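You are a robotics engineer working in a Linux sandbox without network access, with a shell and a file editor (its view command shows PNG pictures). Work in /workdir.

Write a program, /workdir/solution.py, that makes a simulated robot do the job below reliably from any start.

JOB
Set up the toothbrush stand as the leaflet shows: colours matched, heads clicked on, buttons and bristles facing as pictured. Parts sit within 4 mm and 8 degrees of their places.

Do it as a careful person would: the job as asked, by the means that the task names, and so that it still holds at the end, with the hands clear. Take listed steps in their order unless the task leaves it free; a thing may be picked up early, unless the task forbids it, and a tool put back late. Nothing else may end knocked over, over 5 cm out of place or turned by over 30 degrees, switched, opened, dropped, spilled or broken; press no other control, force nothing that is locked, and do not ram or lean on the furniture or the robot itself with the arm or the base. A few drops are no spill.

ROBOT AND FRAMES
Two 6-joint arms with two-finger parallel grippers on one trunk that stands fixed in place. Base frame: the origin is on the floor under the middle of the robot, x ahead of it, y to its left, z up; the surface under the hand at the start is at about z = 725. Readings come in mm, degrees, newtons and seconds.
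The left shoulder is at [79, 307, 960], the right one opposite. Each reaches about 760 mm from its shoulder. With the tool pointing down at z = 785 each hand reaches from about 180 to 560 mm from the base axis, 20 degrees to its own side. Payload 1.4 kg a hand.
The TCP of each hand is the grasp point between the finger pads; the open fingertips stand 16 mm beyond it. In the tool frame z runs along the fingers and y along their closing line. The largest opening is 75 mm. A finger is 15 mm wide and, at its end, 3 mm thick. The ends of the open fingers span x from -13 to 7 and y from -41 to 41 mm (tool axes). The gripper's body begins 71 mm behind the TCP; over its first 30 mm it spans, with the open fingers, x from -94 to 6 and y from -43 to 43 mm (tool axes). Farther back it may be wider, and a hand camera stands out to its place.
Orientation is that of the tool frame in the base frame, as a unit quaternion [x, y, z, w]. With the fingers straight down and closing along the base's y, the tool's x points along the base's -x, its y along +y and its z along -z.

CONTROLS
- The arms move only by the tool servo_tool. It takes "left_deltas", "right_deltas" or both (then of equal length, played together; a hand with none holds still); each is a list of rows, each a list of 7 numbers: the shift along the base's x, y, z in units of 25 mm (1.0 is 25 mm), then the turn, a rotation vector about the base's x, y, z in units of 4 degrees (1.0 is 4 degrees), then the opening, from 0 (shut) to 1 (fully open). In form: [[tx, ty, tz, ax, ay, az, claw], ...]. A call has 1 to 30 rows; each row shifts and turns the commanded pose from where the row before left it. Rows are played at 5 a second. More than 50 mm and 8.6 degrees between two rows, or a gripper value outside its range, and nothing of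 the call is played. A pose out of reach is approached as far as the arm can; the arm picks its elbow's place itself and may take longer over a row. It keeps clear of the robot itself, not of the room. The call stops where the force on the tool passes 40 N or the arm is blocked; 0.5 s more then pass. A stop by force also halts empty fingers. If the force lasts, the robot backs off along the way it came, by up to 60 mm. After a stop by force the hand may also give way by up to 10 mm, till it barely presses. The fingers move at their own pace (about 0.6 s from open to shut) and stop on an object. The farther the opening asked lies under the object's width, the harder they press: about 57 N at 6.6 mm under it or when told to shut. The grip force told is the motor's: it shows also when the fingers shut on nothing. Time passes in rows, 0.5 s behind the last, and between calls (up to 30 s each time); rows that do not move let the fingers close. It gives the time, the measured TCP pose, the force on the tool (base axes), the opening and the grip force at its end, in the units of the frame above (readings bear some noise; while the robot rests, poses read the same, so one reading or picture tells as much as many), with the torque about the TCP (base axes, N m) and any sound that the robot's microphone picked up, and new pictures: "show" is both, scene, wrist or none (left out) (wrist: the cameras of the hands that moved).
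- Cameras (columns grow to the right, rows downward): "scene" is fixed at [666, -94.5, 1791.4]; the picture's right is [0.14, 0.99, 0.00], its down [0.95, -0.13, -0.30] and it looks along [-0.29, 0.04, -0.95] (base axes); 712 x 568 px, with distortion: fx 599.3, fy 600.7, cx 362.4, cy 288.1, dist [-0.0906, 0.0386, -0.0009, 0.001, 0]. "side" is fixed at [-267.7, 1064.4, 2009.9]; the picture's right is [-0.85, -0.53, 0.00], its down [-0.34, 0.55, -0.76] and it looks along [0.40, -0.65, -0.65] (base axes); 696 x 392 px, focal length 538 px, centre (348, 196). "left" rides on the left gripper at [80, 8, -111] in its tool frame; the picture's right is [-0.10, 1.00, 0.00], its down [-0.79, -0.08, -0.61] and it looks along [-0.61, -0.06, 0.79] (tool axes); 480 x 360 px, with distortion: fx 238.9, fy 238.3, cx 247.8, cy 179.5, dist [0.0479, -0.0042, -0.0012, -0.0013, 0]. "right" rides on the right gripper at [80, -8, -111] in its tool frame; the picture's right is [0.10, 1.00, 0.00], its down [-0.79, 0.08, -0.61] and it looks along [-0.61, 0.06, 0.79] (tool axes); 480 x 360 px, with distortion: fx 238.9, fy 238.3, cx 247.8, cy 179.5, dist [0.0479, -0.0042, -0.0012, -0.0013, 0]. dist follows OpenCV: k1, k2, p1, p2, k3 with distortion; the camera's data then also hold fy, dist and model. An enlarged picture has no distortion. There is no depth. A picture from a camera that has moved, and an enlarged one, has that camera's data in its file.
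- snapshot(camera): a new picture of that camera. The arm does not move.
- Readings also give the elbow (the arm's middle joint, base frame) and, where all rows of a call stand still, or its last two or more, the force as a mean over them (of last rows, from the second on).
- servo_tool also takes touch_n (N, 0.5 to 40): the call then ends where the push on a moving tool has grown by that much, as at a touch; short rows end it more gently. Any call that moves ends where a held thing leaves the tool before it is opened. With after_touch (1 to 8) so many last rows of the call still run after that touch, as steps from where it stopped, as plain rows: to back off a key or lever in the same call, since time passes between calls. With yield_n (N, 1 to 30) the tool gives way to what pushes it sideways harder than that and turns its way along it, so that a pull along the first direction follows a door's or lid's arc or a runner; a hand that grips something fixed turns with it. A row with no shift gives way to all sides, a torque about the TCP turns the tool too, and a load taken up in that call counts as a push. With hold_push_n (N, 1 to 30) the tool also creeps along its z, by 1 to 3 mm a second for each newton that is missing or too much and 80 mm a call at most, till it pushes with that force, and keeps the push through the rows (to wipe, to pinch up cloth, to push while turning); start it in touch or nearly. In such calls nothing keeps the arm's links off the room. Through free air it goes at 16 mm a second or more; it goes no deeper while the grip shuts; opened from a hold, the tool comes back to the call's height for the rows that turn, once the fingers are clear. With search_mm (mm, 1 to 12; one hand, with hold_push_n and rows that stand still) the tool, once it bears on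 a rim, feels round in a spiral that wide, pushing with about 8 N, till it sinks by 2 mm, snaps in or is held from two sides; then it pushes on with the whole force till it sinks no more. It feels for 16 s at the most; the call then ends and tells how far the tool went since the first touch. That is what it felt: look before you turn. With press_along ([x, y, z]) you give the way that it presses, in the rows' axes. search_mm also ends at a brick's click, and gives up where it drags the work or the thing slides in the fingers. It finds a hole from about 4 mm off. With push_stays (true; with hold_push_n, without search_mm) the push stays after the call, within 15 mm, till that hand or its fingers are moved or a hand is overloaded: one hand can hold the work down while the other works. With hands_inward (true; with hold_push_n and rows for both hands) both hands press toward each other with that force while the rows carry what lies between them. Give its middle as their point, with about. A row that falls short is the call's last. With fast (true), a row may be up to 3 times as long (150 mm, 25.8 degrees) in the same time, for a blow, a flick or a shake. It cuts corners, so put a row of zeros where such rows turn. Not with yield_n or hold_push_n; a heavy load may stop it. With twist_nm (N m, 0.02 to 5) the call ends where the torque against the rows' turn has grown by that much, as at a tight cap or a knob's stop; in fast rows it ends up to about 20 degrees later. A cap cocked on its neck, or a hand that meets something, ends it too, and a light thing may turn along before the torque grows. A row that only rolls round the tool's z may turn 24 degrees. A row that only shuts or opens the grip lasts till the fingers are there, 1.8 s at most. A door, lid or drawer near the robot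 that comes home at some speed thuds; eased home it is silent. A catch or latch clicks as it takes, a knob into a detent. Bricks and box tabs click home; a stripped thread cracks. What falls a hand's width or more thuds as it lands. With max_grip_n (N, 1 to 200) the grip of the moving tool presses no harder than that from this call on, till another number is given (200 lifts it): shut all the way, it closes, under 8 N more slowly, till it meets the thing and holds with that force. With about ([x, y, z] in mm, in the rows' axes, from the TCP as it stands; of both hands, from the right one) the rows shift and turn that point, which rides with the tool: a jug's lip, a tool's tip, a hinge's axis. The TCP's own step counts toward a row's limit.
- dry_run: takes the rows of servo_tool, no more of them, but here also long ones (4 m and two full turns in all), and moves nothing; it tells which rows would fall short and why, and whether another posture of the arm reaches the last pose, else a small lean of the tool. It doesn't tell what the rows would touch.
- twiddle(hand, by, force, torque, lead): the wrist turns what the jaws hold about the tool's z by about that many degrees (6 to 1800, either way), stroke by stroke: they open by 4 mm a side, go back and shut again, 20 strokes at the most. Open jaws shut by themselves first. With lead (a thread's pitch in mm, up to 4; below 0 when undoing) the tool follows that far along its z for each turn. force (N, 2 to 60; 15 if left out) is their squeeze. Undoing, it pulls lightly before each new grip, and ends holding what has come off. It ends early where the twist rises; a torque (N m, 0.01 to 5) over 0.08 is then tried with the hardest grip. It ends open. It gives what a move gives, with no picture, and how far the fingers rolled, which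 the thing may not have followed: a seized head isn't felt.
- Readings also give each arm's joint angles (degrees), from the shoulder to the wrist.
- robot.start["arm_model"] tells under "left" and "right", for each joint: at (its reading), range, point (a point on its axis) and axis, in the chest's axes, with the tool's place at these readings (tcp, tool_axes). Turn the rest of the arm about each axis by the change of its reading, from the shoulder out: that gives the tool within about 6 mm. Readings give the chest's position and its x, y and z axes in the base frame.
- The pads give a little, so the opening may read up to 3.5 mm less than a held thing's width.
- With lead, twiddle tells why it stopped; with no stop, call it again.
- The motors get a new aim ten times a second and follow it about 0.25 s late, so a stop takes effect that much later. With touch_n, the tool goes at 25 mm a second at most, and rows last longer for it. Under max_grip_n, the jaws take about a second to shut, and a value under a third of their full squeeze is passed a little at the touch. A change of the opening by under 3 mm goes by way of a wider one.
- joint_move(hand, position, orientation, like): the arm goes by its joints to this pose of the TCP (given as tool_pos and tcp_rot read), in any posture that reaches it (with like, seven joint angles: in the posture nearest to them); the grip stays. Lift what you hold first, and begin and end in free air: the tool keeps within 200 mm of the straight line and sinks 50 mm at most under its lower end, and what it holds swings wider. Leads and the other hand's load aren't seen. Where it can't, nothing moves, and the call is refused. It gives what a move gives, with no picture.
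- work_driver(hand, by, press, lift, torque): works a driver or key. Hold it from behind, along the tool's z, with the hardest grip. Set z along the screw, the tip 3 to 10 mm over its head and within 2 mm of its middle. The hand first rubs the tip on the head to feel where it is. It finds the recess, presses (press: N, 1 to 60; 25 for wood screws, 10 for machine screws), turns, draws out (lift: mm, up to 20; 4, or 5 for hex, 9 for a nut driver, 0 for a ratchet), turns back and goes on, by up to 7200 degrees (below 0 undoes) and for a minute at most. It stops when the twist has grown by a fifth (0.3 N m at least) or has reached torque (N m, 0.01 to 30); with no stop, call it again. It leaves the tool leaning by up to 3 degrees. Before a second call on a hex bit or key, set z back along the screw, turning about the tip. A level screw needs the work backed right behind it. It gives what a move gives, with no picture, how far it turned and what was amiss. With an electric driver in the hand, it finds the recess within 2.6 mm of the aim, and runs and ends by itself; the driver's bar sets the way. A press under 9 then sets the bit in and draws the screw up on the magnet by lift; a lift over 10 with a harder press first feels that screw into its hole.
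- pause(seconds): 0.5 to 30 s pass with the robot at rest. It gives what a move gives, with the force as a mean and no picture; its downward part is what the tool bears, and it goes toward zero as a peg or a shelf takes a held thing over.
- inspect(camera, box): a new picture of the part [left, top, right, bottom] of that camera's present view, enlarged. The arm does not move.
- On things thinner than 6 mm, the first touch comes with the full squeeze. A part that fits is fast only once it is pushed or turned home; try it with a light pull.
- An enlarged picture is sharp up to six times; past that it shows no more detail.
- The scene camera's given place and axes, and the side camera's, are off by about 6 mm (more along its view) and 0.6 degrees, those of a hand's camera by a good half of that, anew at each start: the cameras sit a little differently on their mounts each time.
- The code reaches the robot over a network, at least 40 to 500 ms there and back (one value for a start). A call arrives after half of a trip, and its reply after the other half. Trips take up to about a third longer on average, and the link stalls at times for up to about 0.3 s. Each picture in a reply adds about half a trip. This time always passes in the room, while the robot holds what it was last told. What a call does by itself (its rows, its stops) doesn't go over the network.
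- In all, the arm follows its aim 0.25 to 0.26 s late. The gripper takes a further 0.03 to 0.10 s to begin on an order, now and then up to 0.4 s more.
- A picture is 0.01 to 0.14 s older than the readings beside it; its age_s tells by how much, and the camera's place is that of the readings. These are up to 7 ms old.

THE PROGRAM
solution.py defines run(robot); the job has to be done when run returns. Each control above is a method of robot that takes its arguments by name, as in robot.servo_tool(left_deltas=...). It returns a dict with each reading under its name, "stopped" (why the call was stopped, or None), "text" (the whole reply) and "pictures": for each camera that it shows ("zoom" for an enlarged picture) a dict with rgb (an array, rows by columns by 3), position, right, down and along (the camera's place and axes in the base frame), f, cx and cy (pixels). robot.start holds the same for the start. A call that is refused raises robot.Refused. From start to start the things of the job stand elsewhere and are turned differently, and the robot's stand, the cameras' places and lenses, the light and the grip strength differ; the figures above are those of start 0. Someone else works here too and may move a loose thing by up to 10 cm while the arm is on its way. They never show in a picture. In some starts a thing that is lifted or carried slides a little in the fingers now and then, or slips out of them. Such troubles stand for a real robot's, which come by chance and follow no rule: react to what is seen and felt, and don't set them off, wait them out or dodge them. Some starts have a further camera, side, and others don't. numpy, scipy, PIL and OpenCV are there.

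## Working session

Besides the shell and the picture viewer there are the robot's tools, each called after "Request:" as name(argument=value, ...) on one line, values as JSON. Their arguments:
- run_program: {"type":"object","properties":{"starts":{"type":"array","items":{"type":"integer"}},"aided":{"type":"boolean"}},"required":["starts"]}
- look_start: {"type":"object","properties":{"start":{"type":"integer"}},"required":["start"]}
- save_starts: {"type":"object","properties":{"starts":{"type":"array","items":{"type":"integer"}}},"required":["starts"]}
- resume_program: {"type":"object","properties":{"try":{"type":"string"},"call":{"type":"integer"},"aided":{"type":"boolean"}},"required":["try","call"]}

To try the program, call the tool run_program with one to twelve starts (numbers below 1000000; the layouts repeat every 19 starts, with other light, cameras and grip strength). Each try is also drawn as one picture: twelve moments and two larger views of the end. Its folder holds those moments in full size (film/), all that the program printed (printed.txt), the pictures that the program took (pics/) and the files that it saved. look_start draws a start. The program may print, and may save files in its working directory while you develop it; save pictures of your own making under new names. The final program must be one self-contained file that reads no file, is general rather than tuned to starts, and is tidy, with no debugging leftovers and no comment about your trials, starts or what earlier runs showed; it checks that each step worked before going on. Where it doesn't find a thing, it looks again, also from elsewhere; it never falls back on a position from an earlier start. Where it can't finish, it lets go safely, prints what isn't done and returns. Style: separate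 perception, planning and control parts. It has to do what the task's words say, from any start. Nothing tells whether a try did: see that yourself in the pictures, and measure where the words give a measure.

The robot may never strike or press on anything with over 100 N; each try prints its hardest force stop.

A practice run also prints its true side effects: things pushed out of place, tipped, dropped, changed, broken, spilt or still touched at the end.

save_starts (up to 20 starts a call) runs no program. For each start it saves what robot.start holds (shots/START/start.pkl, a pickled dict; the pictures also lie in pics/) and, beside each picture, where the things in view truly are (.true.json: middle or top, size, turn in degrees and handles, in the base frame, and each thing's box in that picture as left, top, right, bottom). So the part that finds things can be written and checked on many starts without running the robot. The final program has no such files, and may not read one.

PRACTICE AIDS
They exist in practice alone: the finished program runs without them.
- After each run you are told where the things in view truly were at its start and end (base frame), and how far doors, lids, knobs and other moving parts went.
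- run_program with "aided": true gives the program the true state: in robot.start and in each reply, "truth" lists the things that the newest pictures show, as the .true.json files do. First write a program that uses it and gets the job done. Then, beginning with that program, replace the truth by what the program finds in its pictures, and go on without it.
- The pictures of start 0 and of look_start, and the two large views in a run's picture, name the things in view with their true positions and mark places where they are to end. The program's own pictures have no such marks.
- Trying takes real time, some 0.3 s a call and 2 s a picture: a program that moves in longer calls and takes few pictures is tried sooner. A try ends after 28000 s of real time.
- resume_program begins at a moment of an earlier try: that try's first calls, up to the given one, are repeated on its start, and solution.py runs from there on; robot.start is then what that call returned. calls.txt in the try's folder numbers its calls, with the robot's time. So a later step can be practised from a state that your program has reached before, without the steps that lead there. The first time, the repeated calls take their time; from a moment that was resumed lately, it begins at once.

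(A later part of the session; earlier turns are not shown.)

```bash
cd /workdir; cat src/64_stand.py src/70_driver.py src/90_job.py
```

```text
# =====================================================================
# Planning, part 3: where the stand should be for the hands to reach its
# seats, and how it is slid there. Table poses are (x, y, yaw).
# =====================================================================

DRAG, HOPELESS = 4.0, 25.0                  # the costs of one slide, and of a part that can't be fitted
STAND_RIM = np.array([(x, y, 0) for x in np.linspace(-152.5, 152.5, 21) for y in np.linspace(-40, 40, 7)
                      if abs(x) > 152 or abs(y) > 39])


def on_table(places):
    return shift(places[..., 0], places[..., 1], TABLE_Z) @ turn('z', places[..., 2])


def table_pose(pose):
    return np.r_[pose[:2, 3], yaw_of(pose)]


def sweep(a, b, count):
    """Poses from table pose a to b, turning the shorter way."""
    change = b - a
    change[..., 2] = wrap(change[..., 2])
    return on_table(a + np.linspace(0, 1, count)[:, None] * change[..., None, :])


def job_costs(scene, seats, open_parts, poses):
    """For each pose of the stand, about what it costs to fit the open parts."""
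    stand, total = scene.things['stand'], np.zeros(len(poses))
    fitted = {stand: np.eye(4)}
    few = np.s_[1::2, np.isin(TILTS, (0, 20, 30, 40, 50, 60))]
    for thing, seat in seats.items():
        local = fitted[seat.base] @ seat.local
        if thing in open_parts and thing.known:
            transfer = Transfer(scene, thing, seat)
            tools, own = (local @ transfer.grasps[few]).reshape(-1, 4, 4), transfer.own[few].ravel()
            around = cloud_of([(solid, pose) for each, pose in fitted.items() for solid in each.solids])
            own = own + crowding(hand_gaps(around, tools, GRIPS[thing.kind][1]))
            alive, sources, options = np.isfinite(own), transfer.sources(), []
            easiest = min(HOPELESS / 2, *(costs.min() for costs in sources.values()))
            for name, source in sources.items():
                source = (source.min(0) + np.zeros(source.shape) if thing.round else source)[few].ravel()[alive]
                lifted = shift(z=seat.depth + 8) @ poses[:, None] @ tools[alive]
                target = own[alive] + strain(scene.hands[name].joints_for(lifted))
                options.append((target + np.minimum(source, easiest + RELAY + 0.6)).min(1, initial=HOPELESS))
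            total += np.min(options, axis=0)
        fitted[thing] = local
    return total


class Slides:
    """A roadmap of stand poses, joined by straight slides over the table."""

    def __init__(self, scene, seats, open_parts):
        self.scene, self.stand = scene, scene.things['stand']
        others = [thing for thing in scene.known() if not thing.rides_on(self.stand)]
        self.loose = [thing for thing in others if thing.kind in GRIPS and thing.parent is None
                      and thing.kind != 'handle' and not thing.lying]
        grid = np.stack(np.meshgrid(PLAN_X, PLAN_Y, indexing='ij'), -1)
        self.maps = []
        for group in [[thing for thing in others if thing not in self.loose]] + [[thing] for thing in self.loose]:
            points = cloud_of([item for thing in group for item in thing.placed()])
            self.maps.append(KDTree(points[:, :2]).query(grid, distance_upper_bound=60)[0].clip(0, 60))
        self.maps[0] = np.minimum(self.maps[0], scene.inland(grid))
        self.maps = np.stack(self.maps, -1).astype(np.float32)

        here, random = table_pose(self.stand.pose), np.random.default_rng(0)
        places = np.vstack([random.normal(here, (70, 70, 35), (1500, 3)),
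                            random.uniform((260, -250, -180), (620, 250, 180), (3000, 3))])
        places = places[self._room(on_table(places))[:, 0] > 18]
        self.places = np.vstack([here, random.permutation(places)[:300]])
        self.jobs = job_costs(scene, seats, open_parts, on_table(self.places))
        self.jobs += 2 * np.square(np.maximum(1 - self._room(on_table(self.places))[:, 0] / 45, 0))

    def _room(self, poses):
        """How far the stand at these poses is from the fixed things and from each loose part."""
        cells = ((apply(poses, STAND_RIM)[..., :2] - (PLAN_X[0], PLAN_Y[0])) / 5).round().astype(int)
        cells = cells.clip(0, np.array(self.maps.shape[:2]) - 1)
        return self.maps[cells[..., 0], cells[..., 1]].min(-2)

    def _blocked(self, start, goals):
        """For slides from one place to others: whether the fixed things, and each loose part, are in the way."""
        room = self._room(sweep(self.places[start], self.places[goals], 21))
        return room.min(-2) < np.minimum(room[..., 0, :] - 2, 15).clip(1, None)

    def grasp(self, start, goal, *gone):
        """Cost, hand and the tool's pose in the stand's frame for one slide; the given parts will be gone."""
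        poses = sweep(self.places[start], self.places[goal], 9)
        sockets = np.array([x for colour, x in SOCKET_X.items()])
        tools = (shift(sockets)[:, None, None, None] @ grasps('stand')[:, (TILTS >= 0) & (TILTS <= 60)]).reshape(-1, 4, 4)
        own = np.square(tools[:, 0, 3] / 150) + 0.5 * np.square((np.arccos(-tools[:, 2, 2]) / DEG - 15) / 28)
        own += 0.3 * crowding(hand_gaps(cloud_of([
            (solid, inverse(self.stand.pose) @ pose) for thing in self.scene.known() if thing.rides_on(self.stand)
            for solid, pose in thing.placed()]), tools, GRIPS['stand'][1]))
        options = []
        for name, hand in self.scene.hands.items():
            space = Space(self.scene, name, self.stand, self.scene.hands[OTHER[name]], *gone)
            joints = hand.joints_for(poses[:, None] @ tools)
            costs = own + strain(joints).max(0) + np.where(np.abs(np.diff(joints, axis=0)).max((0, 2)) < 60, 0, np.inf)
            costs[np.argsort(costs)[60:]] = np.inf
            for pose in poses[::2]:
                costs = np.maximum(costs, space.costs(pose @ tools, GRIPS['stand'][1], LIFT, np.where(
                    np.isfinite(costs), own, np.inf)))
            options.append((costs.min(), name, tools[costs.argmin()]))
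        return cheapest(options)

    def best(self):
        """The slides worth making, each as its start, its goal and the parts that must be put aside first."""
        every = np.arange(len(self.places))
        if self.jobs[0] < self.jobs.min() + DRAG:
            return []
        blocked = np.ones((len(every), len(every), self.maps.shape[-1]), bool)
        blocked[0] = self._blocked(0, every)
        goals = np.argsort(self.jobs)[:40]
        for start in every[1:]:
            blocked[start, goals] = self._blocked(start, goals)
        change = self.places[:, None] - self.places
        edges = DRAG + norm(change[..., :2]) / 500 + np.square(wrap(change[..., 2]) / 120)
        edges = np.where(blocked[..., 0], np.inf, edges + RELAY * blocked[..., 1:].sum(-1))
        checked = set()
        for _ in range(40):
            costs, before = dijkstra(np.where(np.isfinite(edges), edges, 0), indices=0, return_predecessors=True)
            path = [int((costs + self.jobs).argmin())]
            while path[0]:
                path.insert(0, int(before[path[0]]))
            slides = [(a, b, [thing for thing, hit in zip(self.loose, blocked[a, b, 1:]) if hit])
                      for a, b in zip(path, path[1:])]
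            fresh = [slide for slide in slides if slide[:2] not in checked]
            if not fresh:
                return slides
            for a, b, gone in fresh:
                checked.add((a, b))
                edges[a, b] += max(self.grasp(a, b, *gone)[0] - 1.5, 0)
        return slides

    def swept(self, slides):
        return np.vstack([apply(sweep(self.places[a], self.places[b], 21), STAND_RIM).reshape(-1, 3)
                          for a, b, _ in slides])


# =====================================================================
# Control, part 1: the driver turns postures and true tool poses into rows,
# and hands every reply to the scene.
# =====================================================================

STIFFNESS = np.array([80, 80, 80, 10, 10, 10]) * 1000.0     # of the joints, N mm per radian
FRICTION = np.array([0.06, 0.33, 0.14, 0.14, 0.1, 0.1])     # degrees by which each joint trails its aim


class Trouble(Exception):
    """A step did not go as planned."""


class Driver:
    def __init__(self, robot, scene):
        self.robot, self.scene, self.reply, self.heard = robot, scene, robot.start, ''
        self.aim = {name: hand.reading for name, hand in scene.hands.items()}
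        self.goal = {name: hand.joints for name, hand in scene.hands.items()}
        self.claw = {name: hand.opening for name, hand in scene.hands.items()}
        self.heading = {name: np.zeros(6) for name in HANDS}        # which way each joint last went
        self.sag = {name: np.zeros((2, 3)) for name in HANDS}       # shift and turn that the aim must be ahead

    def _call(self, control, **arguments):
        try:
            return getattr(self.robot, control)(**arguments)
        except self.robot.Refused as refusal:
            for name in HANDS:
                self._forget_aim(name)
            raise Trouble(f'{control} was refused ({refusal})') from refusal

    def _forget_aim(self, name):
        self.aim[name], self.goal[name] = self.scene.hands[name].reading, self.scene.hands[name].joints

    def _command(self, name, joints, force):
        """The aim that brings the motors to these angles and pushes with a force (N, base axes) at the TCP."""
        self.heading[name] = (self.heading[name] + (joints - self.goal[name]) / 0.15).clip(-1, 1)
        self.goal[name] = joints
        torques = arm_jacobian(name, joints)[:3].T @ (arm_frames(name, joints)[-1][:3, :3].T @ force)
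        ahead = self.heading[name] * FRICTION + torques / STIFFNESS / DEG
        return moved(arm_frames(name, joints + ahead)[-1], *self.sag[name])

    def _rows(self, name, postures, pace, force):
        rows, claw = [], float(np.clip(self.claw[name] / OPEN, 0, 1))
        for joints in postures:
            aim = self._command(name, joints, force)
            offset, rotation = gap_between(self.aim[name], aim)
            count = int(max(norm(offset) / pace, norm(rotation) / np.clip(pace / 4, 2, 8)) + 0.999) or 1
            rows += [[*map(float, offset / count / 25), *map(float, rotation / count / 4), claw]] * count
            self.aim[name] = aim
        return rows + [[0.0] * 6 + [claw]]

    def play(self, paths, pace=45.0, force=np.zeros(3), free=True, **options):
        """Takes one hand or both through postures, at most pace mm a row. In free air the sag is learnt."""
        rows = {name: self._rows(name, postures, pace, force) for name, postures in paths.items()}
        length, short = max(map(len, rows.values())), False
        rows = {name: part + part[-1:] * (length - len(part)) for name, part in rows.items()}
        for first in range(0, length, 30):
            deltas = {f'{name}_deltas': part[first:first + 30] for name, part in rows.items()}
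            self.reply = self._call('servo_tool', **deltas, **options)
            self.scene.read(self.reply)
            self.heard += ' '.join(line for line in self.reply['text'].split('\n') if 'heard' in line)
            if self.reply['stopped'] or 'measured one' in self.reply['text'] or 'out of reach' in self.reply['text']:
                short = True
                break
        for name in paths:
            hand = self.scene.hands[name]
            if short:
                self._forget_aim(name)
            elif free:
                miss = np.array(gap_between(hand.reading, arm_frames(name, self.goal[name])[-1]))
                self.sag[name] = (self.sag[name] + miss * (0.9 if norm(miss[0]) > 3 else 0.55)).clip(-20, 20)
        if self.reply['stopped'] or (short and first + 30 < length):
            raise Trouble(self.reply['stopped'] or 'the arm fell short of its way')

    def move(self, name, poses, pace, **options):
        """Takes the tool through true poses."""
        postures = self.scene.hands[name].joints_for(np.array(poses))
        if np.isnan(postures).any():
            raise Trouble(f'a pose is out of the {name} arm\'s reach')
        self.play({name: postures}, pace, **options)

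    def grip(self, name, opening):
        self.claw[name] = opening
        self.play({name: []}, free=False)
        return self.scene.hands[name].opening

    def look(self, camera):
        self.scene.see(camera, self._call('snapshot', camera=camera)['pictures'][camera])

    def look_closely(self, camera, points, search=False):
        """An enlarged picture of these points, if the camera has them in view."""
        lens = self.scene.lenses[camera]
        seen = apply(inverse(self.scene.cameras[camera].pose), points)
        if seen[:, 2].max() < 20:
            return
        size = np.array(lens['rgb'].shape[1::-1])
        pixels = ((lens['cx'], lens['cy']) + lens['f'] * seen[:, :2] / seen[:, 2:].clip(20, None)).clip(0, size)
        if np.ptp(pixels, axis=0).min() < 2:
            return
        half = size * np.clip((np.ptp(pixels, axis=0) / size).max() / 2 + 0.03, 1 / 12, 0.4)
        middle = ((pixels.min(0) + pixels.max(0)) / 2).clip(half, size - half)
        reply = self._call('inspect', camera=camera, box=[int(v) for v in (*(middle - half), *(middle + half))])
        self.scene.see(camera, reply['pictures']['zoom'], enlarged=True, search=search)


# =====================================================================
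# The job: the leaflet's steps in their order, each checked by sight.
# =====================================================================


class Job:
    def __init__(self, robot):
        self.worker = Worker(robot)
        self.scene, self.things = self.worker.scene, self.worker.scene.things
        self.seats = {thing: seat for step in leaflet_steps(self.things) for thing, seat in step.items()}
        self.given_up, self.shaken, self.moves = set(), False, 0

    # ----- what is done -----

    def in_seat(self, thing):
        """Whether the part is in or on its seat, whichever way it faces."""
        seat = self.seats[thing]
        if thing.lost or seat.base.lost or isinstance(thing.parent, Hand):
            return False
        error = inverse(seat.pose) @ thing.pose
        return norm(error[:2, 3]) < 3.5 and abs(error[2, 3]) < (12 if thing.kind == 'head' else 3.5) and lean_of(error) < 7

    def seated(self, thing):
        if not self.in_seat(thing) or (thing.kind == 'head' and thing not in self.worker.clicked):
            return False
        return thing.round or (thing.faced and abs(yaw_of(inverse(self.seats[thing].pose) @ thing.pose)) < YAW_LIMIT)

    def open_parts(self):
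        return [thing for thing in self.seats if not self.seated(thing)]

    # ----- looking -----

    def find(self, thing):
        """Looks again, from ever other sides, until it is known where the thing is and whether it stands."""
        worker, tried = self.worker, [np.array([1.0, 0, 0])]

        def look_there():
            known = np.transpose(tried + [clue.side(thing.pose) for clue in thing.clues])
            points = apply(thing.pose, np.array([solid.centre for solid in thing.solids]))
            way = worker.look_at(thing, points, (200, 400), lambda ways: 10 * (
                np.maximum((ways @ known).max(1) - 0.7, 0) + np.maximum(0.55 - ways[:, 2], 0)))
            tried.extend([] if way is None else [way])

        def look_over():
            self.scene.belief.hang(thing, None)
            worker.look_over_table(thing)

        def confirm():
            count = self.scene.count
            worker.driver.look_closely('scene', thing.surroundings(), search=True)
            for _ in range(3):
                if thing.glimpsed and not thing.lost:
                    count = self.scene.count
                    look_there()
            if thing.glimpsed:
                thing.question(count)
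                thing.refuted += [thing.pose] if thing.lost else []

        looks = [look_over, worker.look_around]
        if thing.seen:
            looks = [look_there] * (thing.known + (thing.parent is not None)) + looks + [look_there, look_over, look_there]
        for look in looks:
            if thing.lost:
                look()
            if thing.glimpsed and not thing.lost:
                confirm()
                thing.glimpsed = False
        thing.clues, thing.refuted = [], []
        if thing.lost:
            thing.known = False
            raise Trouble(f'the {thing.name} is not to be found')

    def find_front(self, thing):
        """Looks at a standing part from its sides until its button or bristles show."""
        tried = [np.array([1.0, 0, 0])]
        for _ in range(4):
            if not thing.faced and not thing.lost:
                way = self.worker.look_at(thing, apply(thing.pose, thing.solids[-1].centre[None] * UP), (150, 320),
                                          lambda ways: 3 * (ways @ np.transpose(tried)).max(1) + 2 * ways[:, 2] ** 2)
                tried.extend([] if way is None else [way])

    def check_front(self, thing):
        """Makes sure which way a part in its seat faces."""
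        for attempt in range(4):
            self.find_front(thing)
            if not thing.faced or self.scene.belief.doubt(thing, self.things['stand'])[5, 5] < (YAW_DOUBT * DEG) ** 2:
                return
            self.worker.look_at_front(thing, attempt)

    # ----- acting -----

    def carry(self, thing, seat, keep_clear=np.zeros((0, 3))):
        """One move of a part: into its seat, or to a spot on the table."""
        if not isinstance(thing.parent, Hand):
            if thing.lying:
                self.scene.settle(thing)
            transfer = Transfer(self.scene, thing, seat, keep_clear)
            cost, *taking = transfer.taking()
            if np.isfinite(cost):
                self.worker.take(thing, *taking)
            elif thing.kind == 'ring' and np.isfinite((drawing := transfer.drawing())[0]):
                return self.worker.draw_in(thing, *drawing[1:])
            elif seat and (neighbour := transfer.neighbour()):
                return self.carry(neighbour, None, apply(shift(*thing.pose[:3, 3]), 90 * CORNERS))
            else:
                raise Trouble(f'the hands can\'t bring the {thing.name} to its place')
        transfer = Transfer(self.scene, thing, seat, keep_clear)
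        cost, place = transfer.setting()
        if not np.isfinite(cost):
            cost, place = transfer.laying() if thing.lying else Transfer(self.scene, thing, None, keep_clear).setting()
        if not np.isfinite(cost):
            raise Trouble(f'no place for the {thing.name}')
        self.worker.put(thing, place)

    def advance(self, thing):
        """Looks at how things stand and makes the next move for this part; False once none is needed."""
        seat = self.seats[thing]
        for each in (self.things['stand'], seat.base, *self.scene.known(), thing):
            if (each.lost or each.glimpsed) and not isinstance(each.parent, Hand):
                self.find(each)
        if self.in_seat(thing):
            if thing.parent is not seat.base:
                self.scene.belief.hang(thing, seat.base)
            if not thing.round:
                self.check_front(thing)
            if self.seated(thing):
                return thing.kind == 'head' and seat.base not in self.given_up and self.advance(seat.base)
            cost, *twisting = Transfer(self.scene, thing, seat).twisting()
            if not np.isfinite(cost) or not thing.faced:
                raise Trouble(f'the {thing.name} can\'t be turned to face the right way')
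            self.worker.twist(thing, seat, *twisting)
        else:
            if not isinstance(thing.parent, Hand) and not thing.lying:
                self.find_front(thing)
            self.carry(thing, seat)
        self.worker.driver.look('scene')
        self.moves += 1
        return True

    def persist(self, act):
        """Acts until the act asks for no further turn; after trouble it begins again from what is seen then."""
        troubles = []
        for _ in range(16):
            try:
                if self.shaken:
                    self.worker.recover()
                    self.shaken = False
                if not act():
                    return True
            except (Trouble, ValueError) as trouble:
                print(f'Trouble: {trouble}.')
                self.shaken = True
                troubles.append(str(trouble))
                if troubles.count(str(trouble)) > (1 if 'found' in str(trouble) else 3):
                    break
        return False

    def arrange_stand(self):
        """Slides the stand to where the hands reach its seats, if that is worth it."""
        for thing in self.things.values():
            if thing.kind != 'leaflet' and thing.lost:
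                self.find(thing)
        self.put_down()
        for thing in self.scene.known('handle'):
            self.find_front(thing)
        slides = Slides(self.scene, self.seats, self.open_parts())
        path = slides.best()
        for start, goal, in_the_way in path:
            for thing in in_the_way:
                self.carry(thing, None, slides.swept(path))
            cost, name, grasp = slides.grasp(start, goal)
            if not np.isfinite(cost):
                raise Trouble('the stand can\'t be gripped')
            self.worker.slide(name, grasp, slides.places[goal])

    def put_down(self):
        """Sets what the hands still hold on a free spot of the table."""
        for hand in self.worker.hands.values():
            if hand.held:
                self.carry(hand.held, None)

    def free_hands(self):
        if not self.persist(self.put_down):
            self.persist(self.worker.let_go)

    def fit_all(self):
        for thing, seat in self.seats.items():
            ready = seat.base.known and (seat.base not in self.seats or self.in_seat(seat.base))
            if ready and thing not in self.given_up and not self.persist(lambda: self.advance(thing)):
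                self.given_up.add(thing)
                self.free_hands()

    def inspect(self):
        """Doubts all that was fitted, and looks at it anew with the arms aside."""
        self.worker.stand_back()
        for thing in self.seats:
            if self.in_seat(thing):
                self.scene.belief.loosen(thing, spread(0.3, 0.5, 0.3, 3))
        self.worker.driver.look('scene')
        self.worker.driver.look_closely('scene', np.vstack([thing.span() for thing in (self.things['stand'], *self.seats)]))

    def run(self):
        self.persist(self.worker.look_around)
        self.persist(self.arrange_stand)
        self.free_hands()
        self.fit_all()
        for _ in range(3):
            moves = self.moves
            self.persist(self.inspect)
            self.fit_all()
            if self.moves == moves:
                break
        self.persist(self.worker.stand_back)
        left = ', '.join(thing.name for thing in self.open_parts())
        print(f'Not done: {left}.' if left else 'The stand is set up.')


def run(robot):
    Job(robot).run()
```

```bash
cd /workdir; cat src/80_worker.py
```

```text
# =====================================================================
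# Control, part 2: the skills. Each checks its result and raises Trouble if
# it did not work.
# =====================================================================

SIDE = {'left': 1, 'right': -1}
# Places of the left hand as (x, y, z, heading, tilt), above everything on the table; the right one mirrors them.
PARKED, FOLDED = (230, 500, 1030, 45, 20), (230, 120, 1050, -45, 20)
ROUND_VIEWS = [(330, 150, 1010, -25, 5), (300, 380, 1010, 10, 0), (321, 300, 1020, 0, 20)]
# For each kind: the height over its seat where the close fit begins, and how exactly (mm) it is brought there.
FITS = {'handle': (23, 1.0), 'dispenser': (23, 1.0), 'beaker': (5, 1.2), 'ring': (8, 0.7), 'head': (18, 0.6)}
PECKS = [(0, 0), (0, 0), (1.8, 0), (-1.8, 0), (0, 1.8), (0, -1.8), (3.4, 0), (-3.4, 0)]
HOME = {'handle': 2.8, 'dispenser': 2.8, 'beaker': 4.0, 'ring': 2.8, 'head': 2.8}     # lower than this is seated
SEAT_PUSHES, CLICK_PUSHES = (3, 6), (9, 13, 19)                 # N, tried in turn
FOLLOW = 0.1                                # the share by which a handle follows when its head is pressed and turned
YAW_LIMIT, YAW_DOUBT = 4.0, 2.3             # degrees by which a front may be off, and to which that must be known


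def posture(name, x, y, z, heading, tilt):
    return arm_joints(name, tool_pose((x, SIDE[name] * y, z), SIDE[name] * heading, tilt))[0]


class Worker:
    def __init__(self, robot):
        self.scene = Scene(robot.start)
        self.driver, self.hands, self.belief = Driver(robot, self.scene), self.scene.hands, self.scene.belief
        self.fixed_cameras = [camera for camera in self.scene.cameras if camera not in HANDS]
        self.clicked = set()
        for camera in ('scene', *HANDS):
            self.scene.see(camera, robot.start['pictures'][camera])

    # ----- getting about -----

    def own_way(self, name, goal):
        hand = self.hands[name]
        return Space(self.scene, name).way(goal, hand.opening if hand.held else max(hand.opening, self.driver.claw[name]))

    def way(self, name, goal):
        """A way to a posture; the other arm is parked if there is none past it."""
        if np.isnan(goal).any():
            raise Trouble(f'a pose is out of the {name} arm\'s reach')
        way = self.own_way(name, goal)
        if way is None and (aside := self.own_way(OTHER[name], posture(OTHER[name], *PARKED))) is not None:
            self.driver.play({OTHER[name]: aside})
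            way = self.own_way(name, goal)
        if way is None:
            raise Trouble(f'no free way for the {name} arm')
        return way

    def park(self, name, place=PARKED):
        if np.abs(self.hands[name].joints - posture(name, *place)).max() > 5:
            self.driver.play({name: self.way(name, posture(name, *place))})

    def stand_back(self):
        """Parks both arms where they hide the least of the table from the scene camera."""
        table = np.array([(x, y, TABLE_Z) for x in range(280, 660, 40) for y in range(-440, 441, 40)])
        camera = self.scene.cameras['scene'].pose
        for name, hand in self.hands.items():
            parked, folded = (self.scene.clear_share('scene', camera, table, hand.placed(posture(name, *place)))
                              for place in (PARKED, FOLDED))
            self.park(name, FOLDED if folded > parked + 0.04 else PARKED)

    def make_room(self, name, pose):
        """Parks the other arm if it is near this hand's work."""
        other, joints = self.hands[OTHER[name]], self.hands[name].joints_for(pose[None])
        alone = Space(self.scene, name, *self.scene.known())
        if norm(other.pose[:3, 3] - pose[:3, 3]) < 220 or not alone.gaps(np.nan_to_num(joints), OPEN)[0] > FAR - 1:
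            self.park(other.name)

    def approach(self, name, goal, watched):
        """Goes to a pose that depends on the watched things, and looks at them once more before it gets there."""
        hand = self.hands[name]
        for _ in range(3):
            pose, count = goal(), self.scene.count
            self.make_room(name, pose)
            way = self.way(name, hand.joints_for(pose))
            far = np.nonzero(norm(hand.frames_at(way)[-1][:, :3, 3] - pose[:3, 3]) > 70)[0]
            halt = far[-1] + 2 if len(far) else 0
            if halt:
                self.driver.play({name: way[:halt]})
                self.check_hold(name)
            self.driver.look(name)
            self.check_seen(watched, count)
            offset, rotation = gap_between(pose, goal())
            if norm(offset) < 14 and norm(rotation) < 6:
                rest = moved(hand.frames_at(way[halt:])[-1], offset)
                return self.driver.move(name, [*rest[:-1], goal()], 30)
            if norm(offset) > 40 or norm(rotation) > 25:
                break
        raise Trouble('the work has moved')

    # ----- looking -----

    def look_around(self):
        """Both hands look over the whole table, and so do the fixed cameras."""
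        if self.scene.edges is not None:
            for name in HANDS:
                self.park(name)
        for name, hand in self.hands.items():
            if not hand.held:
                self.driver.claw[name] = SHUT
        for view in ROUND_VIEWS:
            self.driver.play({name: [posture(name, *view)] for name in HANDS}, 40)
            for name in HANDS:
                self.driver.look(name)
        self.stand_back()
        for camera in self.fixed_cameras:
            self.driver.look(camera)
        if not self.scene.things['leaflet'].known:
            self.scene.find_table()
            self.scene.find_leaflet()

    def look_over_table(self, thing):
        """With the arms aside, the fixed cameras go over the table in enlarged pictures until one shows the thing."""
        self.stand_back()
        self.driver.look('scene')
        tiles = [(x, y, TABLE_Z) for x in (300, 520, 740) for y in np.linspace(-520, 520, 5)]
        corners = np.array([(x, y, 0) for x in (-130, 130) for y in (-160, 160)])
        for middle in [np.r_[thing.pose[:2, 3], TABLE_Z], *sorted(tiles, key=lambda tile: norm(tile - thing.pose[:3, 3]))]:
            for camera in self.fixed_cameras:
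                if thing.lost:
                    self.driver.look_closely(camera, middle + corners, search=True)

    def look_at(self, thing, points, ranges, wish):
        """Brings a free hand's camera to a clear view of points of the thing; gives the direction it looked from."""
        shown = [thing, thing.parent] if thing.kind == 'ring' else [thing]
        options = [(*viewpoint(self.scene, name, points, shown, ranges, wish), name)
                   for name, hand in self.hands.items() if not hand.held]
        _, joints, name = cheapest(options)
        if joints is None:
            return None
        self.driver.claw[name] = OPEN
        self.driver.play({name: self.way(name, joints)})
        self.driver.look(name)
        if thing.seen:
            self.driver.look_closely(name, thing.surroundings() if thing.lost or thing.glimpsed else thing.span(), True)
        return unit(self.scene.cameras[name].pose[:3, 3] - points.mean(0))

    def look_at_front(self, thing, attempt):
        """Looks at a button or bristles from the front, at each attempt from another height."""
        rise = (0.35, 0.15, 0.55, 0.35)[attempt] * (1 if thing.kind == 'handle' else 2)
        best = unit(rise * thing.pose[:3, 2] - thing.pose[:3, 1])
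        points = apply(thing.pose, thing.solids[-1].points[::12] * (1, 1.2, 1))
        self.look_at(thing, points, (150, 300), lambda ways: 10 * (1 - ways @ best) + 10 * np.square(ways @ thing.pose[:3, 0]))

    def second_view(self, name, points, shown):
        """Has the other hand's camera watch the points from across this hand's line of sight."""
        other, cameras, middle = OTHER[name], self.scene.cameras, points.mean(0)
        first = unit((cameras[name].pose[:3, 3] - middle) * (1, 1, 0))
        second = cameras[other].pose[:3, 3] - middle
        share = self.scene.clear_share(other, cameras[other].pose, points, self.scene.solids(*shown))
        if share < 0.6 or norm(second) > 520 or abs(unit(second) @ first) > 0.7:
            joints = viewpoint(self.scene, other, points, shown, (260, 520),
                               lambda ways: 2 * np.square(ways @ first) + np.square(ways[:, 2]))[1]
            way = None if joints is None else Space(self.scene, other).way(joints, OPEN)
            if way is None:
                return []
            self.driver.claw[other] = OPEN
            self.driver.play({other: way})
        self.driver.look(other)
        return [other]

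    def check_seen(self, things, since):
        for thing in things:
            if thing.lost and thing.missed > since:
                raise Trouble(f'the {thing.name} is not where it was')

    def align(self, name, goal, cameras, focus, tolerance, height, tries):
        """Looks closely and corrects until the tool is within the tolerance sideways, and in height."""
        hand = self.hands[name]
        for attempt in range(tries + 1):
            for camera in cameras:
                self.driver.look_closely(camera, focus())
            offset, rotation = gap_between(hand.pose, goal())
            if norm(offset) > 16 or norm(rotation) > 15:
                raise Trouble('the work has shifted')
            if attempt == tries or (norm(offset[:2]) < tolerance and abs(offset[2]) < height and norm(rotation) < 1.5):
                return
            self.driver.move(name, [goal()], 3)

    # ----- taking -----

    def check_hold(self, name):
        hand = self.hands[name]
        if hand.held and hand.opening < GRIPS[hand.held.kind][0] - 8:
            raise Trouble(f'the {hand.held.name} is no longer in the fingers')

    def reach(self, thing, name, goal):
        """Brings the tool to a pose on a thing along its own z, by sight; goal gives it for a distance back.
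        A clicked head is found by its handle, for it may not stand out against the leaflet."""
        count, focus = self.scene.count, thing.span
        witness = thing.parent if thing in self.clicked and thing.parent else thing
        self.approach(name, lambda: goal(BACK_OFF), [thing])
        try:
            self.driver.look(name)
            self.align(name, lambda: goal(BACK_OFF), [name], focus, 2.5, 5, 2)
            witness.question(count)
            if witness.lost:
                thing.glimpsed = thing.kind in LYING and thing.parent is None
                raise Trouble(f'the {thing.name} is not where it was')
            self.driver.move(name, [goal(BACK_OFF / 2), goal(8)], 8)
            self.align(name, lambda: goal(8), [name], focus, 1.8, 3, 1)
            self.driver.move(name, [goal()], 2.5)
            self.align(name, goal, [name], focus, 1.2, 1.3 if thing.radius < 10 or thing.lying else 2, 2)
            self.check_seen([thing], count)
        except Trouble:
            self.hands[name].mishaps.append(goal())
            self.withdraw(name)
            raise

    def grasp(self, thing, name, grasp):
        """Closes the fingers on a thing with the tool at this pose in its frame."""
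        hand, (width, opening, *_), planned = self.hands[name], GRIPS[thing.kind], thing.pose
        any_yaw = thing.round or thing.lying or not thing.faced

        def goal(back=0.0):
            return (unturned(thing.pose, planned) if any_yaw else thing.pose) @ grasp @ shift(z=-back)

        self.driver.claw[name] = opening
        self.reach(thing, name, goal)
        if not -8 < self.driver.grip(name, SHUT) - width < 4:
            hand.mishaps.append(hand.pose)
            self.belief.loosen(thing, thing.slack())
            self.driver.grip(name, opening)
            self.withdraw(name)
            raise Trouble(f'the fingers did not close well on the {thing.name}')
        self.belief.hang(thing, hand)
        self.belief.loosen(thing, thing.slack() / 16 + np.diag(spread(0, 0, 0, 15 * thing.lying) ** 2))
        thing.faced &= not (thing.lying and thing.kind == 'head')       # it rolls as the fingers close
        hand.held = thing

    def take(self, thing, name, grasp):
        self.grasp(thing, name, grasp)
        self.clicked.discard(thing)
        start = self.hands[name].pose
        self.driver.move(name, [moved(start, LIFT * part * UP) for part in (0.3, 0.6, 1)], 6)
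        self.check_hold(name)
        self.belief.loosen(thing, thing.slack() / 16)
        self.driver.look_closely(name, thing.span())

    def withdraw(self, name):
        """Draws the fingers back from between things."""
        hand = self.hands[name]
        postures = hand.joints_for(hand.pose @ shift(z=-np.linspace(0, BACK_OFF, 7)[1:]))
        self.driver.play({name: postures[np.isfinite(strain(postures))]}, 10)

    # ----- setting down -----

    def relax(self, name):
        """Takes all push off the tool."""
        self.driver.play({name: [self.hands[name].joints]}, 8, free=False)

    def release(self, name, place):
        """Lets go of a thing that rests at a place, and looks whether it stays there."""
        hand = self.hands[name]
        thing = hand.held
        self.relax(name)
        self.belief.hang(thing, place.base)
        self.belief.loosen(thing, spread(1.5, 2.5, 2, 4))
        if place.base:
            self.belief.pin(thing, place.base, unturned(place.local, thing.local), spread(0.4, 0.8, 0.8, 1e3))
        elif not thing.lying:
            self.scene.settle(thing)
        hand.held, thing.glimpsed = None, False
        thing.question(self.scene.count)
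        self.driver.grip(name, GRIPS[thing.kind][1])
        self.withdraw(name)
        self.driver.look(name)
        self.driver.look_closely(name, thing.span())

    def put(self, thing, place):
        name, hand = thing.parent.name, thing.parent
        planned = place.pose @ inverse(thing.local)
        any_yaw = thing.round or not thing.faced or lean_of(place.pose) > 45

        def goal(height, aside=(0, 0, 0)):
            pose = unturned(place.pose, planned @ thing.local) if any_yaw else place.pose
            return moved(pose @ inverse(thing.local), height * (pose[:3, 2] if place.base else UP) + aside)

        self.belief.loosen(thing, thing.slack() / 9)
        self.approach(name, lambda: goal(place.depth + 22), [place.base] if place.base else [])
        self.check_hold(name)
        self.belief.loosen(thing, thing.slack() / 9)
        self.driver.look(name)
        if place.base is None:
            self.align(name, lambda: goal(22), [name], thing.span, 6, 6, 1)
            self.driver.move(name, [goal(8)], 5)
            self.driver.move(name, [goal(-2)], 2, free=False)
        else:
            try:
                self.insert(thing, place, goal)
            except Trouble:
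                rise = max((goal(place.depth + 12) - hand.pose)[2, 3], 0)
                self.driver.move(name, [moved(hand.pose, rise * part * UP) for part in (0.3, 0.6, 1)], 6)
                raise
        self.release(name, place)

    def insert(self, thing, place, goal):
        """Lowers the held thing into its seat. Where it bears on the rim, it is lifted and tried again beside."""
        name, (gate, tolerance) = thing.parent.name, FITS[thing.kind]
        hand, count, cameras = self.hands[name], self.scene.count, [name]

        def height():
            return (inverse(place.pose) @ thing.pose)[2, 3]

        def focus():
            reach = thing.radius + 5
            seat = apply(place.pose, np.array([(x, y, -12) for x in (-reach, reach) for y in (-reach, reach)]))
            return np.vstack([thing.span(high=30), seat])

        if thing.kind in FRONTS:
            self.driver.look_closely(name, thing.span())
        if thing.kind in ('ring', 'head', 'beaker'):
            points = np.vstack([apply(place.pose, np.outer((-20, -10, 0, 8, 16), UP)), thing.pose[:3, 3]])
            cameras = self.second_view(name, points, [thing, place.base]) + cameras
        if gate < place.depth - 1:
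            self.driver.move(name, [goal(place.depth + 8)], 6)
            self.align(name, lambda: goal(place.depth + 8), cameras, focus, 2 * tolerance, 4, 3)
        forward, inside = unit(np.cross(hand.pose[:3, 1], UP)), max(gate - 4, HOME[thing.kind])
        self.driver.heard = ''
        for along, across in PECKS:
            aside = along * forward + across * np.cross(UP, forward)
            self.driver.move(name, [goal(gate + 6.5, aside)], 5)
            self.align(name, lambda: goal(gate + 6.5, aside), cameras, focus, tolerance, 3, 4)
            self.check_seen([place.base], count)
            self.driver.move(name, [goal(gate, aside), goal(max(gate - 10, -2), aside)], 2.5, free=False)
            if height() > inside:
                self.driver.move(name, [goal(max(gate - 10, 0), aside)], 4, force=-2.5 * UP, free=False)
            self.check_hold(name)
            if height() < inside and self.press_home(thing, lambda height: goal(height, aside), height):
                return
            self.relax(name)
            self.driver.move(name, [moved(hand.pose, (gate + 6.5 - height()) * UP)], 5, free=False)
            self.belief.loosen(thing, thing.slack() / 16)
        raise Trouble(f'the {thing.name} does not go into its seat')

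    def press_home(self, thing, goal, height):
        """Pushes a part that has entered its seat all the way down; a head, until it clicks."""
        name, home = thing.parent.name, HOME[thing.kind]
        if height() > home:
            self.driver.move(name, [goal(0 if thing.kind == 'head' else -2)], 4, free=False)
        for push in CLICK_PUSHES if thing.kind == 'head' else SEAT_PUSHES:
            if 'snap' in self.driver.heard or (thing.kind != 'head' and height() < home):
                break
            with contextlib.suppress(Trouble):
                self.driver.move(name, [goal(0)], 4, force=-push * UP, free=False)
        self.check_hold(name)
        if 'snap' not in self.driver.heard and height() > home:
            return False
        if thing.kind == 'head':
            self.clicked.add(thing)
        return True

    # ----- turning, drawing and sliding -----

    def twist(self, thing, seat, name, grasp, angle):
        """Turns a part in its seat by an angle at most toward its front. A head is pressed down meanwhile, so that
        its handle follows but little."""
        head, follow = thing.kind == 'head', FOLLOW * (thing.kind == 'head')
        self.grasp(thing, name, grasp)
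        try:
            if head and thing not in self.clicked:
                self.driver.heard, home = '', unturned(seat.pose, thing.pose) @ inverse(thing.local)
                self.press_home(thing, lambda height: moved(home, height * UP),
                                lambda: (inverse(seat.pose) @ thing.pose)[2, 3])
            angle = np.clip(yaw_of(inverse(thing.pose) @ seat.pose) / (1 - follow), -abs(angle) - 5, abs(angle) + 5)
            poses = thing.pose @ turn('z', np.linspace(0, angle, int(abs(angle) / 5) + 2)) @ inverse(thing.local)
            if head:
                self.belief.hang(seat.base, seat.base.parent, turn('z', follow * angle))
                self.belief.loosen(seat.base, spread(0, 0, 0, 3 + follow * abs(angle)))
            self.driver.move(name, poses, 4, force=-CLICK_PUSHES[1] * head * UP, free=False)
        finally:
            self.release(name, seat)

    def draw_in(self, ring, name, pose, way):
        """Sets the shut fingertips into a ring and draws it over the table."""
        hand, start = self.hands[name], ring.pose[:3, 3]
        self.driver.claw[name] = SHUT
        self.reach(ring, name, lambda back=0.0: moved(pose, ring.pose[:3, 3] - start + (back + 4) * UP))
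        self.belief.hang(ring, hand)
        pressed = moved(hand.pose, -5 * UP)
        try:
            self.driver.move(name, [moved(pressed, part * way) for part in np.linspace(0, 1, 11)], 3, force=-2.5 * UP, free=False)
        finally:
            self.belief.hang(ring, None)
            self.belief.loosen(ring, 4 * ring.slack() + np.diag(spread(0, 8, 3, 0) ** 2))
            self.scene.settle(ring)
            self.driver.move(name, [moved(hand.pose, BACK_OFF * part * UP) for part in (0.3, 0.6, 1)], 6)
        self.driver.look(name)

    def slide(self, name, grasp, goal):
        """Slides the stand over the table to a table pose."""
        stand, hand = self.scene.things['stand'], self.hands[name]
        self.grasp(stand, name, grasp)
        try:
            for _ in range(2):
                poses = sweep(table_pose(stand.pose), goal, 13)
                self.driver.move(name, poses[1:] @ inverse(poses[0]) @ hand.pose, 12, free=False)
                self.belief.loosen(stand, stand.slack() / 4)
                self.driver.look(name)
                miss = goal - table_pose(stand.pose)
                if norm(miss[:2]) < 12 and abs(wrap(miss[2])) < 5:
                    break
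        finally:
            self.release(name, Place(None, stand.pose))

    def let_go(self):
        """The last resort: lowers what the hands hold until it rests on something, and opens."""
        for name, hand in self.hands.items():
            if hand.held:
                drop = np.linspace(0, hand.held.span()[:, 2].min() - TABLE_Z, 12)
                postures = hand.joints_for(moved(hand.pose, -np.outer(drop, UP)))
                with contextlib.suppress(Trouble):
                    self.driver.play({name: postures[np.isfinite(strain(postures, GRACE))]}, 5, free=False, touch_n=8)
                self.release(name, Place(None, hand.held.pose))

    def recover(self):
        """After trouble: notes what is no longer in the fingers, and looks at how things stand."""
        for name, hand in self.hands.items():
            if hand.held and self.driver.grip(name, SHUT) < GRIPS[hand.held.kind][0] - 8:
                self.belief.reset(hand.held, None, shift(*hand.pose[:2, 3], TABLE_Z), np.zeros(6))
                hand.held.known, hand.held = False, None
        self.driver.look('scene')
```

```bash
cd /workdir; cat dev/use.sh dev/ed.py dev/load.py dev/harness.py dev/tracer.py dev/state.py; cat tmp/e15.py; ls runs | tail -30
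```

```text
#!/bin/bash
# use.sh dev|final
if [ "$1" = final ]; then cat /workdir/src/*.py > /workdir/solution.py; else printf "import sys; sys.path.insert(0,'/workdir/dev')\nfrom ${2:-tracer} import run\n" > /workdir/solution.py; fi
def sub(path, old, new):
    s=open(path).read(); assert s.count(old)==1,(path,old,s.count(old))
    open(path,'w').write(s.replace(old,new))
def between(path, start, end, new):
    s=open(path).read(); a=s.index(start); b=s.index(end,a) if end else len(s)
    open(path,'w').write(s[:a]+new+s[b:])
import os; os.environ['OMP_NUM_THREADS']=os.environ['OPENBLAS_NUM_THREADS']='1'
import glob,sys,types,os
sys.path.insert(0,'/workdir/tmp')
def source(): return ''.join(open(f).read() for f in sorted(glob.glob(os.environ.get('SRC','/workdir/src')+'/*.py')))
S=types.ModuleType('S'); sys.modules['S']=S
for f in sorted(glob.glob(os.environ.get('SRC','/workdir/src')+'/*.py')): exec(compile(open(f).read(),f,'exec'),S.__dict__)
globals().update({k:v for k,v in S.__dict__.items() if not k.startswith('__')})
import pickle,json
from PIL import Image
from tile import tile
np.set_printoptions(precision=2,suppress=True,linewidth=200)
def overlay(view,items,k=2):
    "items: (match,pose)"
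    im=cv2.resize(view.rgb.astype('u1'),None,fx=k,fy=k,interpolation=cv2.INTER_CUBIC)
    for m,pose in items:
        if not m.count: continue
        px=view.project(apply(pose,m.outline.points))
        for p,f in zip(px,m.found):
            cv2.circle(im,tuple(int(v) for v in ((p+.5)*k-.5)*16),12,(0,255,255) if f else (255,0,0),-1,cv2.LINE_AA,4)
    return im
SHOW=dict(wood=(200,160,110),green=(0,200,0),orange=(255,100,0),purple=(160,0,220),yellow=(255,255,0),teal=(0,160,160),blue=(0,0,255),white=(255,255,255),sky=(130,200,255),slate=(80,80,120),black=(20,20,20))
def classes(v): return (sum(v.share[c][...,None]*np.float32(k) for c,k in SHOW.items())+(1-sum(v.share[c] for c in SHOW))[...,None]*np.float32((255,0,130))).astype('u1')
"Development wrapper: records calls, draws overlays, logs."
import sys; sys.path.insert(0,'/workdir/dev')
from load import *
import time,traceback,builtins
class Rec:
    def __init__(s,robot):
        s.r=robot; s.start=robot.start; s.Refused=robot.Refused; s.f=open('calls.pkl','wb'); s.n=0; s.clock=0; s.last=robot.start
        s._keep('start',{},robot.start)
    def _keep(s,name,k,r):
        q=dict(r); q['pictures']={c:dict(p,rgb=cv2.imencode('.png',p['rgb'])[1]) for c,p in (r.get('pictures') or {}).items()}
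        pickle.dump((name,k,q),s.f); s.f.flush()
    def __getattr__(s,name):
        def call(**k):
            if s.clock>G.cap: raise RuntimeError('dev time cap')
            r=getattr(s.r,name)(**k); s.n+=1; s._keep(name,k,r); s.last=r; s.clock=r.get('clock',s.clock)
            if name=='servo_tool':
                extra=[l for l in r['text'].split('\n') if l.split(':')[0] not in s.start and 'allow' not in l and 'mean force' not in l and not l.startswith(('truth','stops so far'))]
                if extra or r['stopped']: log('   !!',r['stopped'] or '',extra)
            return r
        return call
class Replay:
    class Refused(Exception): pass
    class End(BaseException): pass
    def __init__(s,folder):
        s.f=open(folder+'/calls.pkl','rb'); s.n=s.clock=0; s.start=s.last=s._next('start')
    def _next(s,name):
        try: n,k,r=pickle.load(s.f)
        except EOFError: raise s.End('end')
        if n!=name: raise s.End(f'deviates at {s.n}: {name} for {n}')
        for p in r['pictures'].values(): p['rgb']=cv2.imdecode(p['rgb'],1)
        return r
    def __getattr__(s,name):
        def call(**k): s.n+=1; s.last=s._next(name); s.clock=s.last.get('clock',s.clock); return s.last
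        return call
G=types.SimpleNamespace(robot=None,file=None,matches=[],draw=True,verbose=True,cap=2000)
def log(*a):
    r=G.robot; print(f"[{r.n} {r.clock:.0f}s]",*a,file=G.file,flush=True)
def patch():
    M=S.Match; follow=S.Scene._follow; see=S.Scene.see
    class Spy(M):
        def __init__(m,view,solids,pose,doubt,others):
            M.__init__(m,view,solids,pose,doubt,others); m.pose=pose@from_twist(m.twist); G.matches.append(m)
    S.Match=Spy
    def f(sc,view,thing):
        G.matches=[]; follow(sc,view,thing)
        ms=[m for m in G.matches if m.count]
        if ms:
            m=max(ms,key=lambda m:m.support); G.items.append((m,m.pose))
            G.notes.append(f"{(thing.label or '')[:2]}{thing.kind[:4]}:{m.count}/{m.support:.2f}/{m.surprise:.0f}"+('w' if m is not ms[0] else '')+('' if thing.seen==sc.count else ' MISS' if thing.missed==sc.count else ' -'))
    S.Scene._follow=f
    def s(sc,name,picture,enlarged=False,**k):
        G.items=[];G.notes=[]; v=see(sc,name,picture,enlarged,**k)
        if v is not None:
            pickle.dump(dict(n=G.robot.n,name=name,zoom=enlarged,wood=sc.wood[name],cam=v.camera.pose,camdoubt=sc.belief.doubt(v.camera,None),edges=sc.edges,
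                things={t.name:(t.kind,t.label,t.pose,t.faced,t.parent.name if t.parent else None) for t in sc.known()},lost=[t.name for t in sc.things.values() if t.lost],
                hands={h.name:(h.errors,h.reading,h.opening) for h in sc.hands.values()}),G.views); G.views.flush()
            if G.verbose: log('      see',name,'z' if enlarged else '',' '.join(G.notes))
            if G.draw: Image.fromarray(overlay(v,G.items,1.5 if not enlarged else 1)).save(f'ov/{G.robot.n:04d}_{name}.jpg',quality=88)
        return v
    S.Scene.see=s
def begin(robot):
    if not isinstance(robot,Replay): open('source.py','w').write(source())
    G.robot=robot if isinstance(robot,Replay) else Rec(robot); G.file=open('log.txt','w'); G.views=open('views.pkl','wb'); os.makedirs('ov',exist_ok=True); patch(); return G.robot
def true_of(thing,reply=None):
    key={'stand':'toothbrush stand','holder':'handle holder','rack':'brush head rack','dispenser':'toothpaste dispenser','beaker':'rinsing beaker','handle':'toothbrush handle','ring':'marker ring','head':'brush head'}[thing.kind]
    T=(reply or G.robot.last).get('truth') or []
    T=T['things'] if isinstance(T,dict) else T
    c=[t for t in T if t['name']==key]
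    if not c: return None
    t=min(c,key=lambda t:norm(np.array(t['centre'])-apply(thing.pose,thing.middle[None])[0]))
    return {k:t[k] for k in ('centre','yaw','tilt','foot_top_z')}
"Development tracing of the worker."
from harness import *
def wrap_method(cls,name,before=None,after=None):
    f=getattr(cls,name)
    def g(self,*a,**k):
        if before: before(self,*a,**k)
        t=time.process_time()
        try: r=f(self,*a,**k)
        except S.Trouble as e:
            if not getattr(e,'told',0): log('TROUBLE in',name,':',e); e.told=1
            raise
        if after: after(self,r,time.process_time()-t,*a,**k)
        return r
    setattr(cls,name,g)
def describe(g):
    y=g[:3,1]; hd=np.arctan2(y[1],y[0])/DEG-90; z=(turn('z',-hd)@g)[:3,2]; return f"hd{wrap(hd):.0f} t{np.arctan2(z[0],-z[2])/DEG:.0f} at{g[:3,3].round()}"
def rel(sc,a,pose,base):
    P=inverse(pose)@a.pose; C=np.sqrt(np.diag(sc.belief.doubt(a,base)))
    return f"rel {P[:3,3].round(1)} rot {(to_twist(P)[3:]/DEG).round(1)} sd {C[:3].round(1)} {C[5]/DEG:.1f}"
def where(t): return f"{apply(t.pose,t.middle[None])[0].round()} lean{lean_of(t.pose):.0f} y{yaw_of(t.pose):.0f}"+(' LOST' if t.lost else '')+('' if t.faced else ' unfaced')
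def install():
    W=S.Worker; S.print=lambda *a:(log(*a),builtins.print(*a))
    wrap_method(S.Transfer,'taking',after=lambda s,r,t:log(f'PLAN {s.thing.name} {r[0]:.1f} {r[1]}',describe(s.thing.pose@r[2]) if r[1] else '',f'{t:.0f}s',where(s.thing) if s.thing.lying else ''))
    wrap_method(S.Transfer,'setting',after=lambda s,r,t:log(f'  set {r[0]:.1f}',r[1] and (r[1].base and r[1].base.name,describe(r[1].pose@inverse(s.thing.local)),round(yaw_of(r[1].local))),f'{t:.0f}s'))
    wrap_method(S.Transfer,'laying',after=lambda s,r,t:log(f'  LAY {r[0]:.1f}',r[1] and describe(r[1].pose@inverse(s.thing.local)),f'{t:.0f}s'))
    wrap_method(S.Transfer,'twisting',after=lambda s,r,t:log(f'TWIST {s.thing.name} {r[0]:.1f} {r[1]} by {r[3]:.1f}',describe(s.thing.pose@r[2]),true_of(s.thing)))
    wrap_method(S.Transfer,'drawing',after=lambda s,r,t:log(f'DRAW {r[0]:.1f} {r[1]}',r[2][:3].round(2).tolist()))
    wrap_method(S.Slides,'best',after=lambda s,r,t:log(f'SLIDES job {s.jobs[0]:.1f}',s.places[0].round(),[(s.places[b].round(),round(s.jobs[b],1),[x.name for x in g]) for a,b,g in r],f'{t:.0f}s'))
    wrap_method(S.Space,'way',after=lambda s,r,t,*a:log('   way',s.hand.name,None if r is None else len(r),f'{t:.1f}s') if r is None or t>4 else None)
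    wrap_method(W,'look_around',after=lambda s,r,t:log('AROUND lost:',[x.name for x in s.scene.things.values() if x.lost]))
    wrap_method(W,'look_over_table',after=lambda s,r,t,th:log('OVER',th.name,where(th),true_of(th)))
    wrap_method(W,'look_at',after=lambda s,r,t,th,*a:log('LOOK AT',th.name,r if r is None else (th.pose[:3,:3].T@r).round(2),where(th),f'sd {np.sqrt(s.belief.doubt(th,s.scene.things["stand"])[5,5])/DEG:.1f}',true_of(th)))
    wrap_method(W,'second_view',after=lambda s,r,t,*a:log('   second view',r,[describe(s.hands[n].pose) for n in r]))
    wrap_method(W,'grasp',after=lambda s,r,t,th,n,g:log('  gripped',th.name,'w',s.hands[n].opening,'in hand',(inverse(g)@inverse(th.local))[:3,3].round(1) if not th.round else ''))
    wrap_method(W,'take',after=lambda s,r,t,th,n,g:log('  lifted',describe(inverse(th.local)),'plan',describe(g),true_of(th)))
    def put_before(s,th,pl): G.put=(th,pl)
    def put_after(s,r,t,th,pl,*a): log('  PUT',th.name,rel(s.scene,th,pl.pose,pl.base),'LOST' if th.lost else '',true_of(th)); G.put=None
    G.put=None; wrap_method(W,'put',put_before,put_after); wrap_method(W,'twist',None,put_after)
    def moved_(d,r,t,name,poses,pace,**k):
        if pace>8 or not G.put or d.scene.hands[name].held is None: return
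        th,pl=G.put; log('    move',rel(d.scene,th,pl.pose,pl.base),'push',-k.get('force',np.zeros(3))[2],'F',d.reply[name+'_force'],d.heard)
    wrap_method(S.Driver,'move',after=moved_)
    def aligned(s,r,t,name,goal,*a):
        o,q=gap_between(s.hands[name].pose,goal()); log('    aligned',o.round(1),q.round(1),rel(s.scene,G.put[0],G.put[1].pose,G.put[1].base) if G.put else '')
    wrap_method(W,'align',after=aligned)
    wrap_method(W,'slide',before=lambda s,n,g,goal:log('SLIDE',n,describe(g),goal.round()),after=lambda s,r,t,n,g,goal:log('  slid to',S.table_pose(s.scene.things['stand'].pose).round(),true_of(s.scene.things['stand'])))
    wrap_method(W,'draw_in',after=lambda s,r,t,th,*a:log('  drawn to',where(th),true_of(th)))
    wrap_method(S.Job,'inspect',after=lambda s,r,t:log('INSPECT',[x.name for x in s.open_parts()]))
    wrap_method(S.Job,'find',after=lambda s,r,t,th:log('FOUND',th.name,where(th),true_of(th)))
    for n in ('approach','insert','way','recover'): wrap_method(W,n)
def run(robot):
    robot=begin(robot); install(); t=time.process_time()
    try: S.run(robot)
    except Exception: log(traceback.format_exc()); print(traceback.format_exc())
    log('END cpu',round(time.process_time()-t))
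if __name__=='__main__':
    os.makedirs('/workdir/tmp/replay',exist_ok=True); os.chdir('/workdir/tmp/replay')
    try: run(Replay('/workdir/runs/'+sys.argv[1]))
    except Replay.End as e: print(e)
"state.py RUN n : replays a run up to call n and pickles the job"
import sys; sys.path.insert(0,'/workdir/dev')
from tracer import *
run_,n=sys.argv[1],int(sys.argv[2])
d=f'/workdir/tmp/replay_{run_}'; os.makedirs(d,exist_ok=True); os.chdir(d); G.draw=False
class R(Replay):
    def _next(s,name):
        if s.n>n: raise s.End('reached')
        return Replay._next(s,name)
robot=begin(R('/workdir/runs/'+run_)); install()
j=S.Job(robot)
try: j.run()
except Replay.End as e: print(e)
j.worker.driver.robot=None
for t in j.things.values(): t.clues=[]
pickle.dump(j,open(f'/workdir/runs/{run_}/state_{n}.pkl','wb'))
from e13 import *
j=pickle.load(open('/workdir/runs/022_start123/state_351.pkl','rb')); sc=j.scene; th=j.things['first head']
ims=[]
pic=picture('022_start123',352)['pictures']['right']
v=View(pic,sc.cameras['right'],sc.wood['right']); pose=inverse(v.camera.pose)@th.pose; others=sc._others(v,th)
doubt=sc.belief.doubt(th,v.camera); print(np.sqrt(np.diag(doubt)),sc.count,th.seen)
for k in (0,1,9):
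    m=Match(v,th.shape,pose,doubt+k*th.slack(),others); print(k,m.count,m.found.sum(),round(m.support,2),round(m.surprise,1),m.twist[:3],m.twist[3:]/DEG,len(m.outline),m.certain,m.filled)
    ims.append(overlay(v,[(m,pose@from_twist(m.twist))],4)[400:1200,760:1260])
Image.fromarray(np.hstack(ims)).save('/workdir/tmp/v.png')
016_start100
016_start101
016_start102
016_start103
017_start101
017_start104
017_start105
017_start106
018_start107
018_start108
018_start109
018_start110
019_start102
019_start107
019_start110
020_start107
020_start108
020_start109
021_start107
021_start108
021_start109
021_start110
022_start115
022_start116
022_start117
022_start118
022_start120
022_start123
022_start130
022_start132
```

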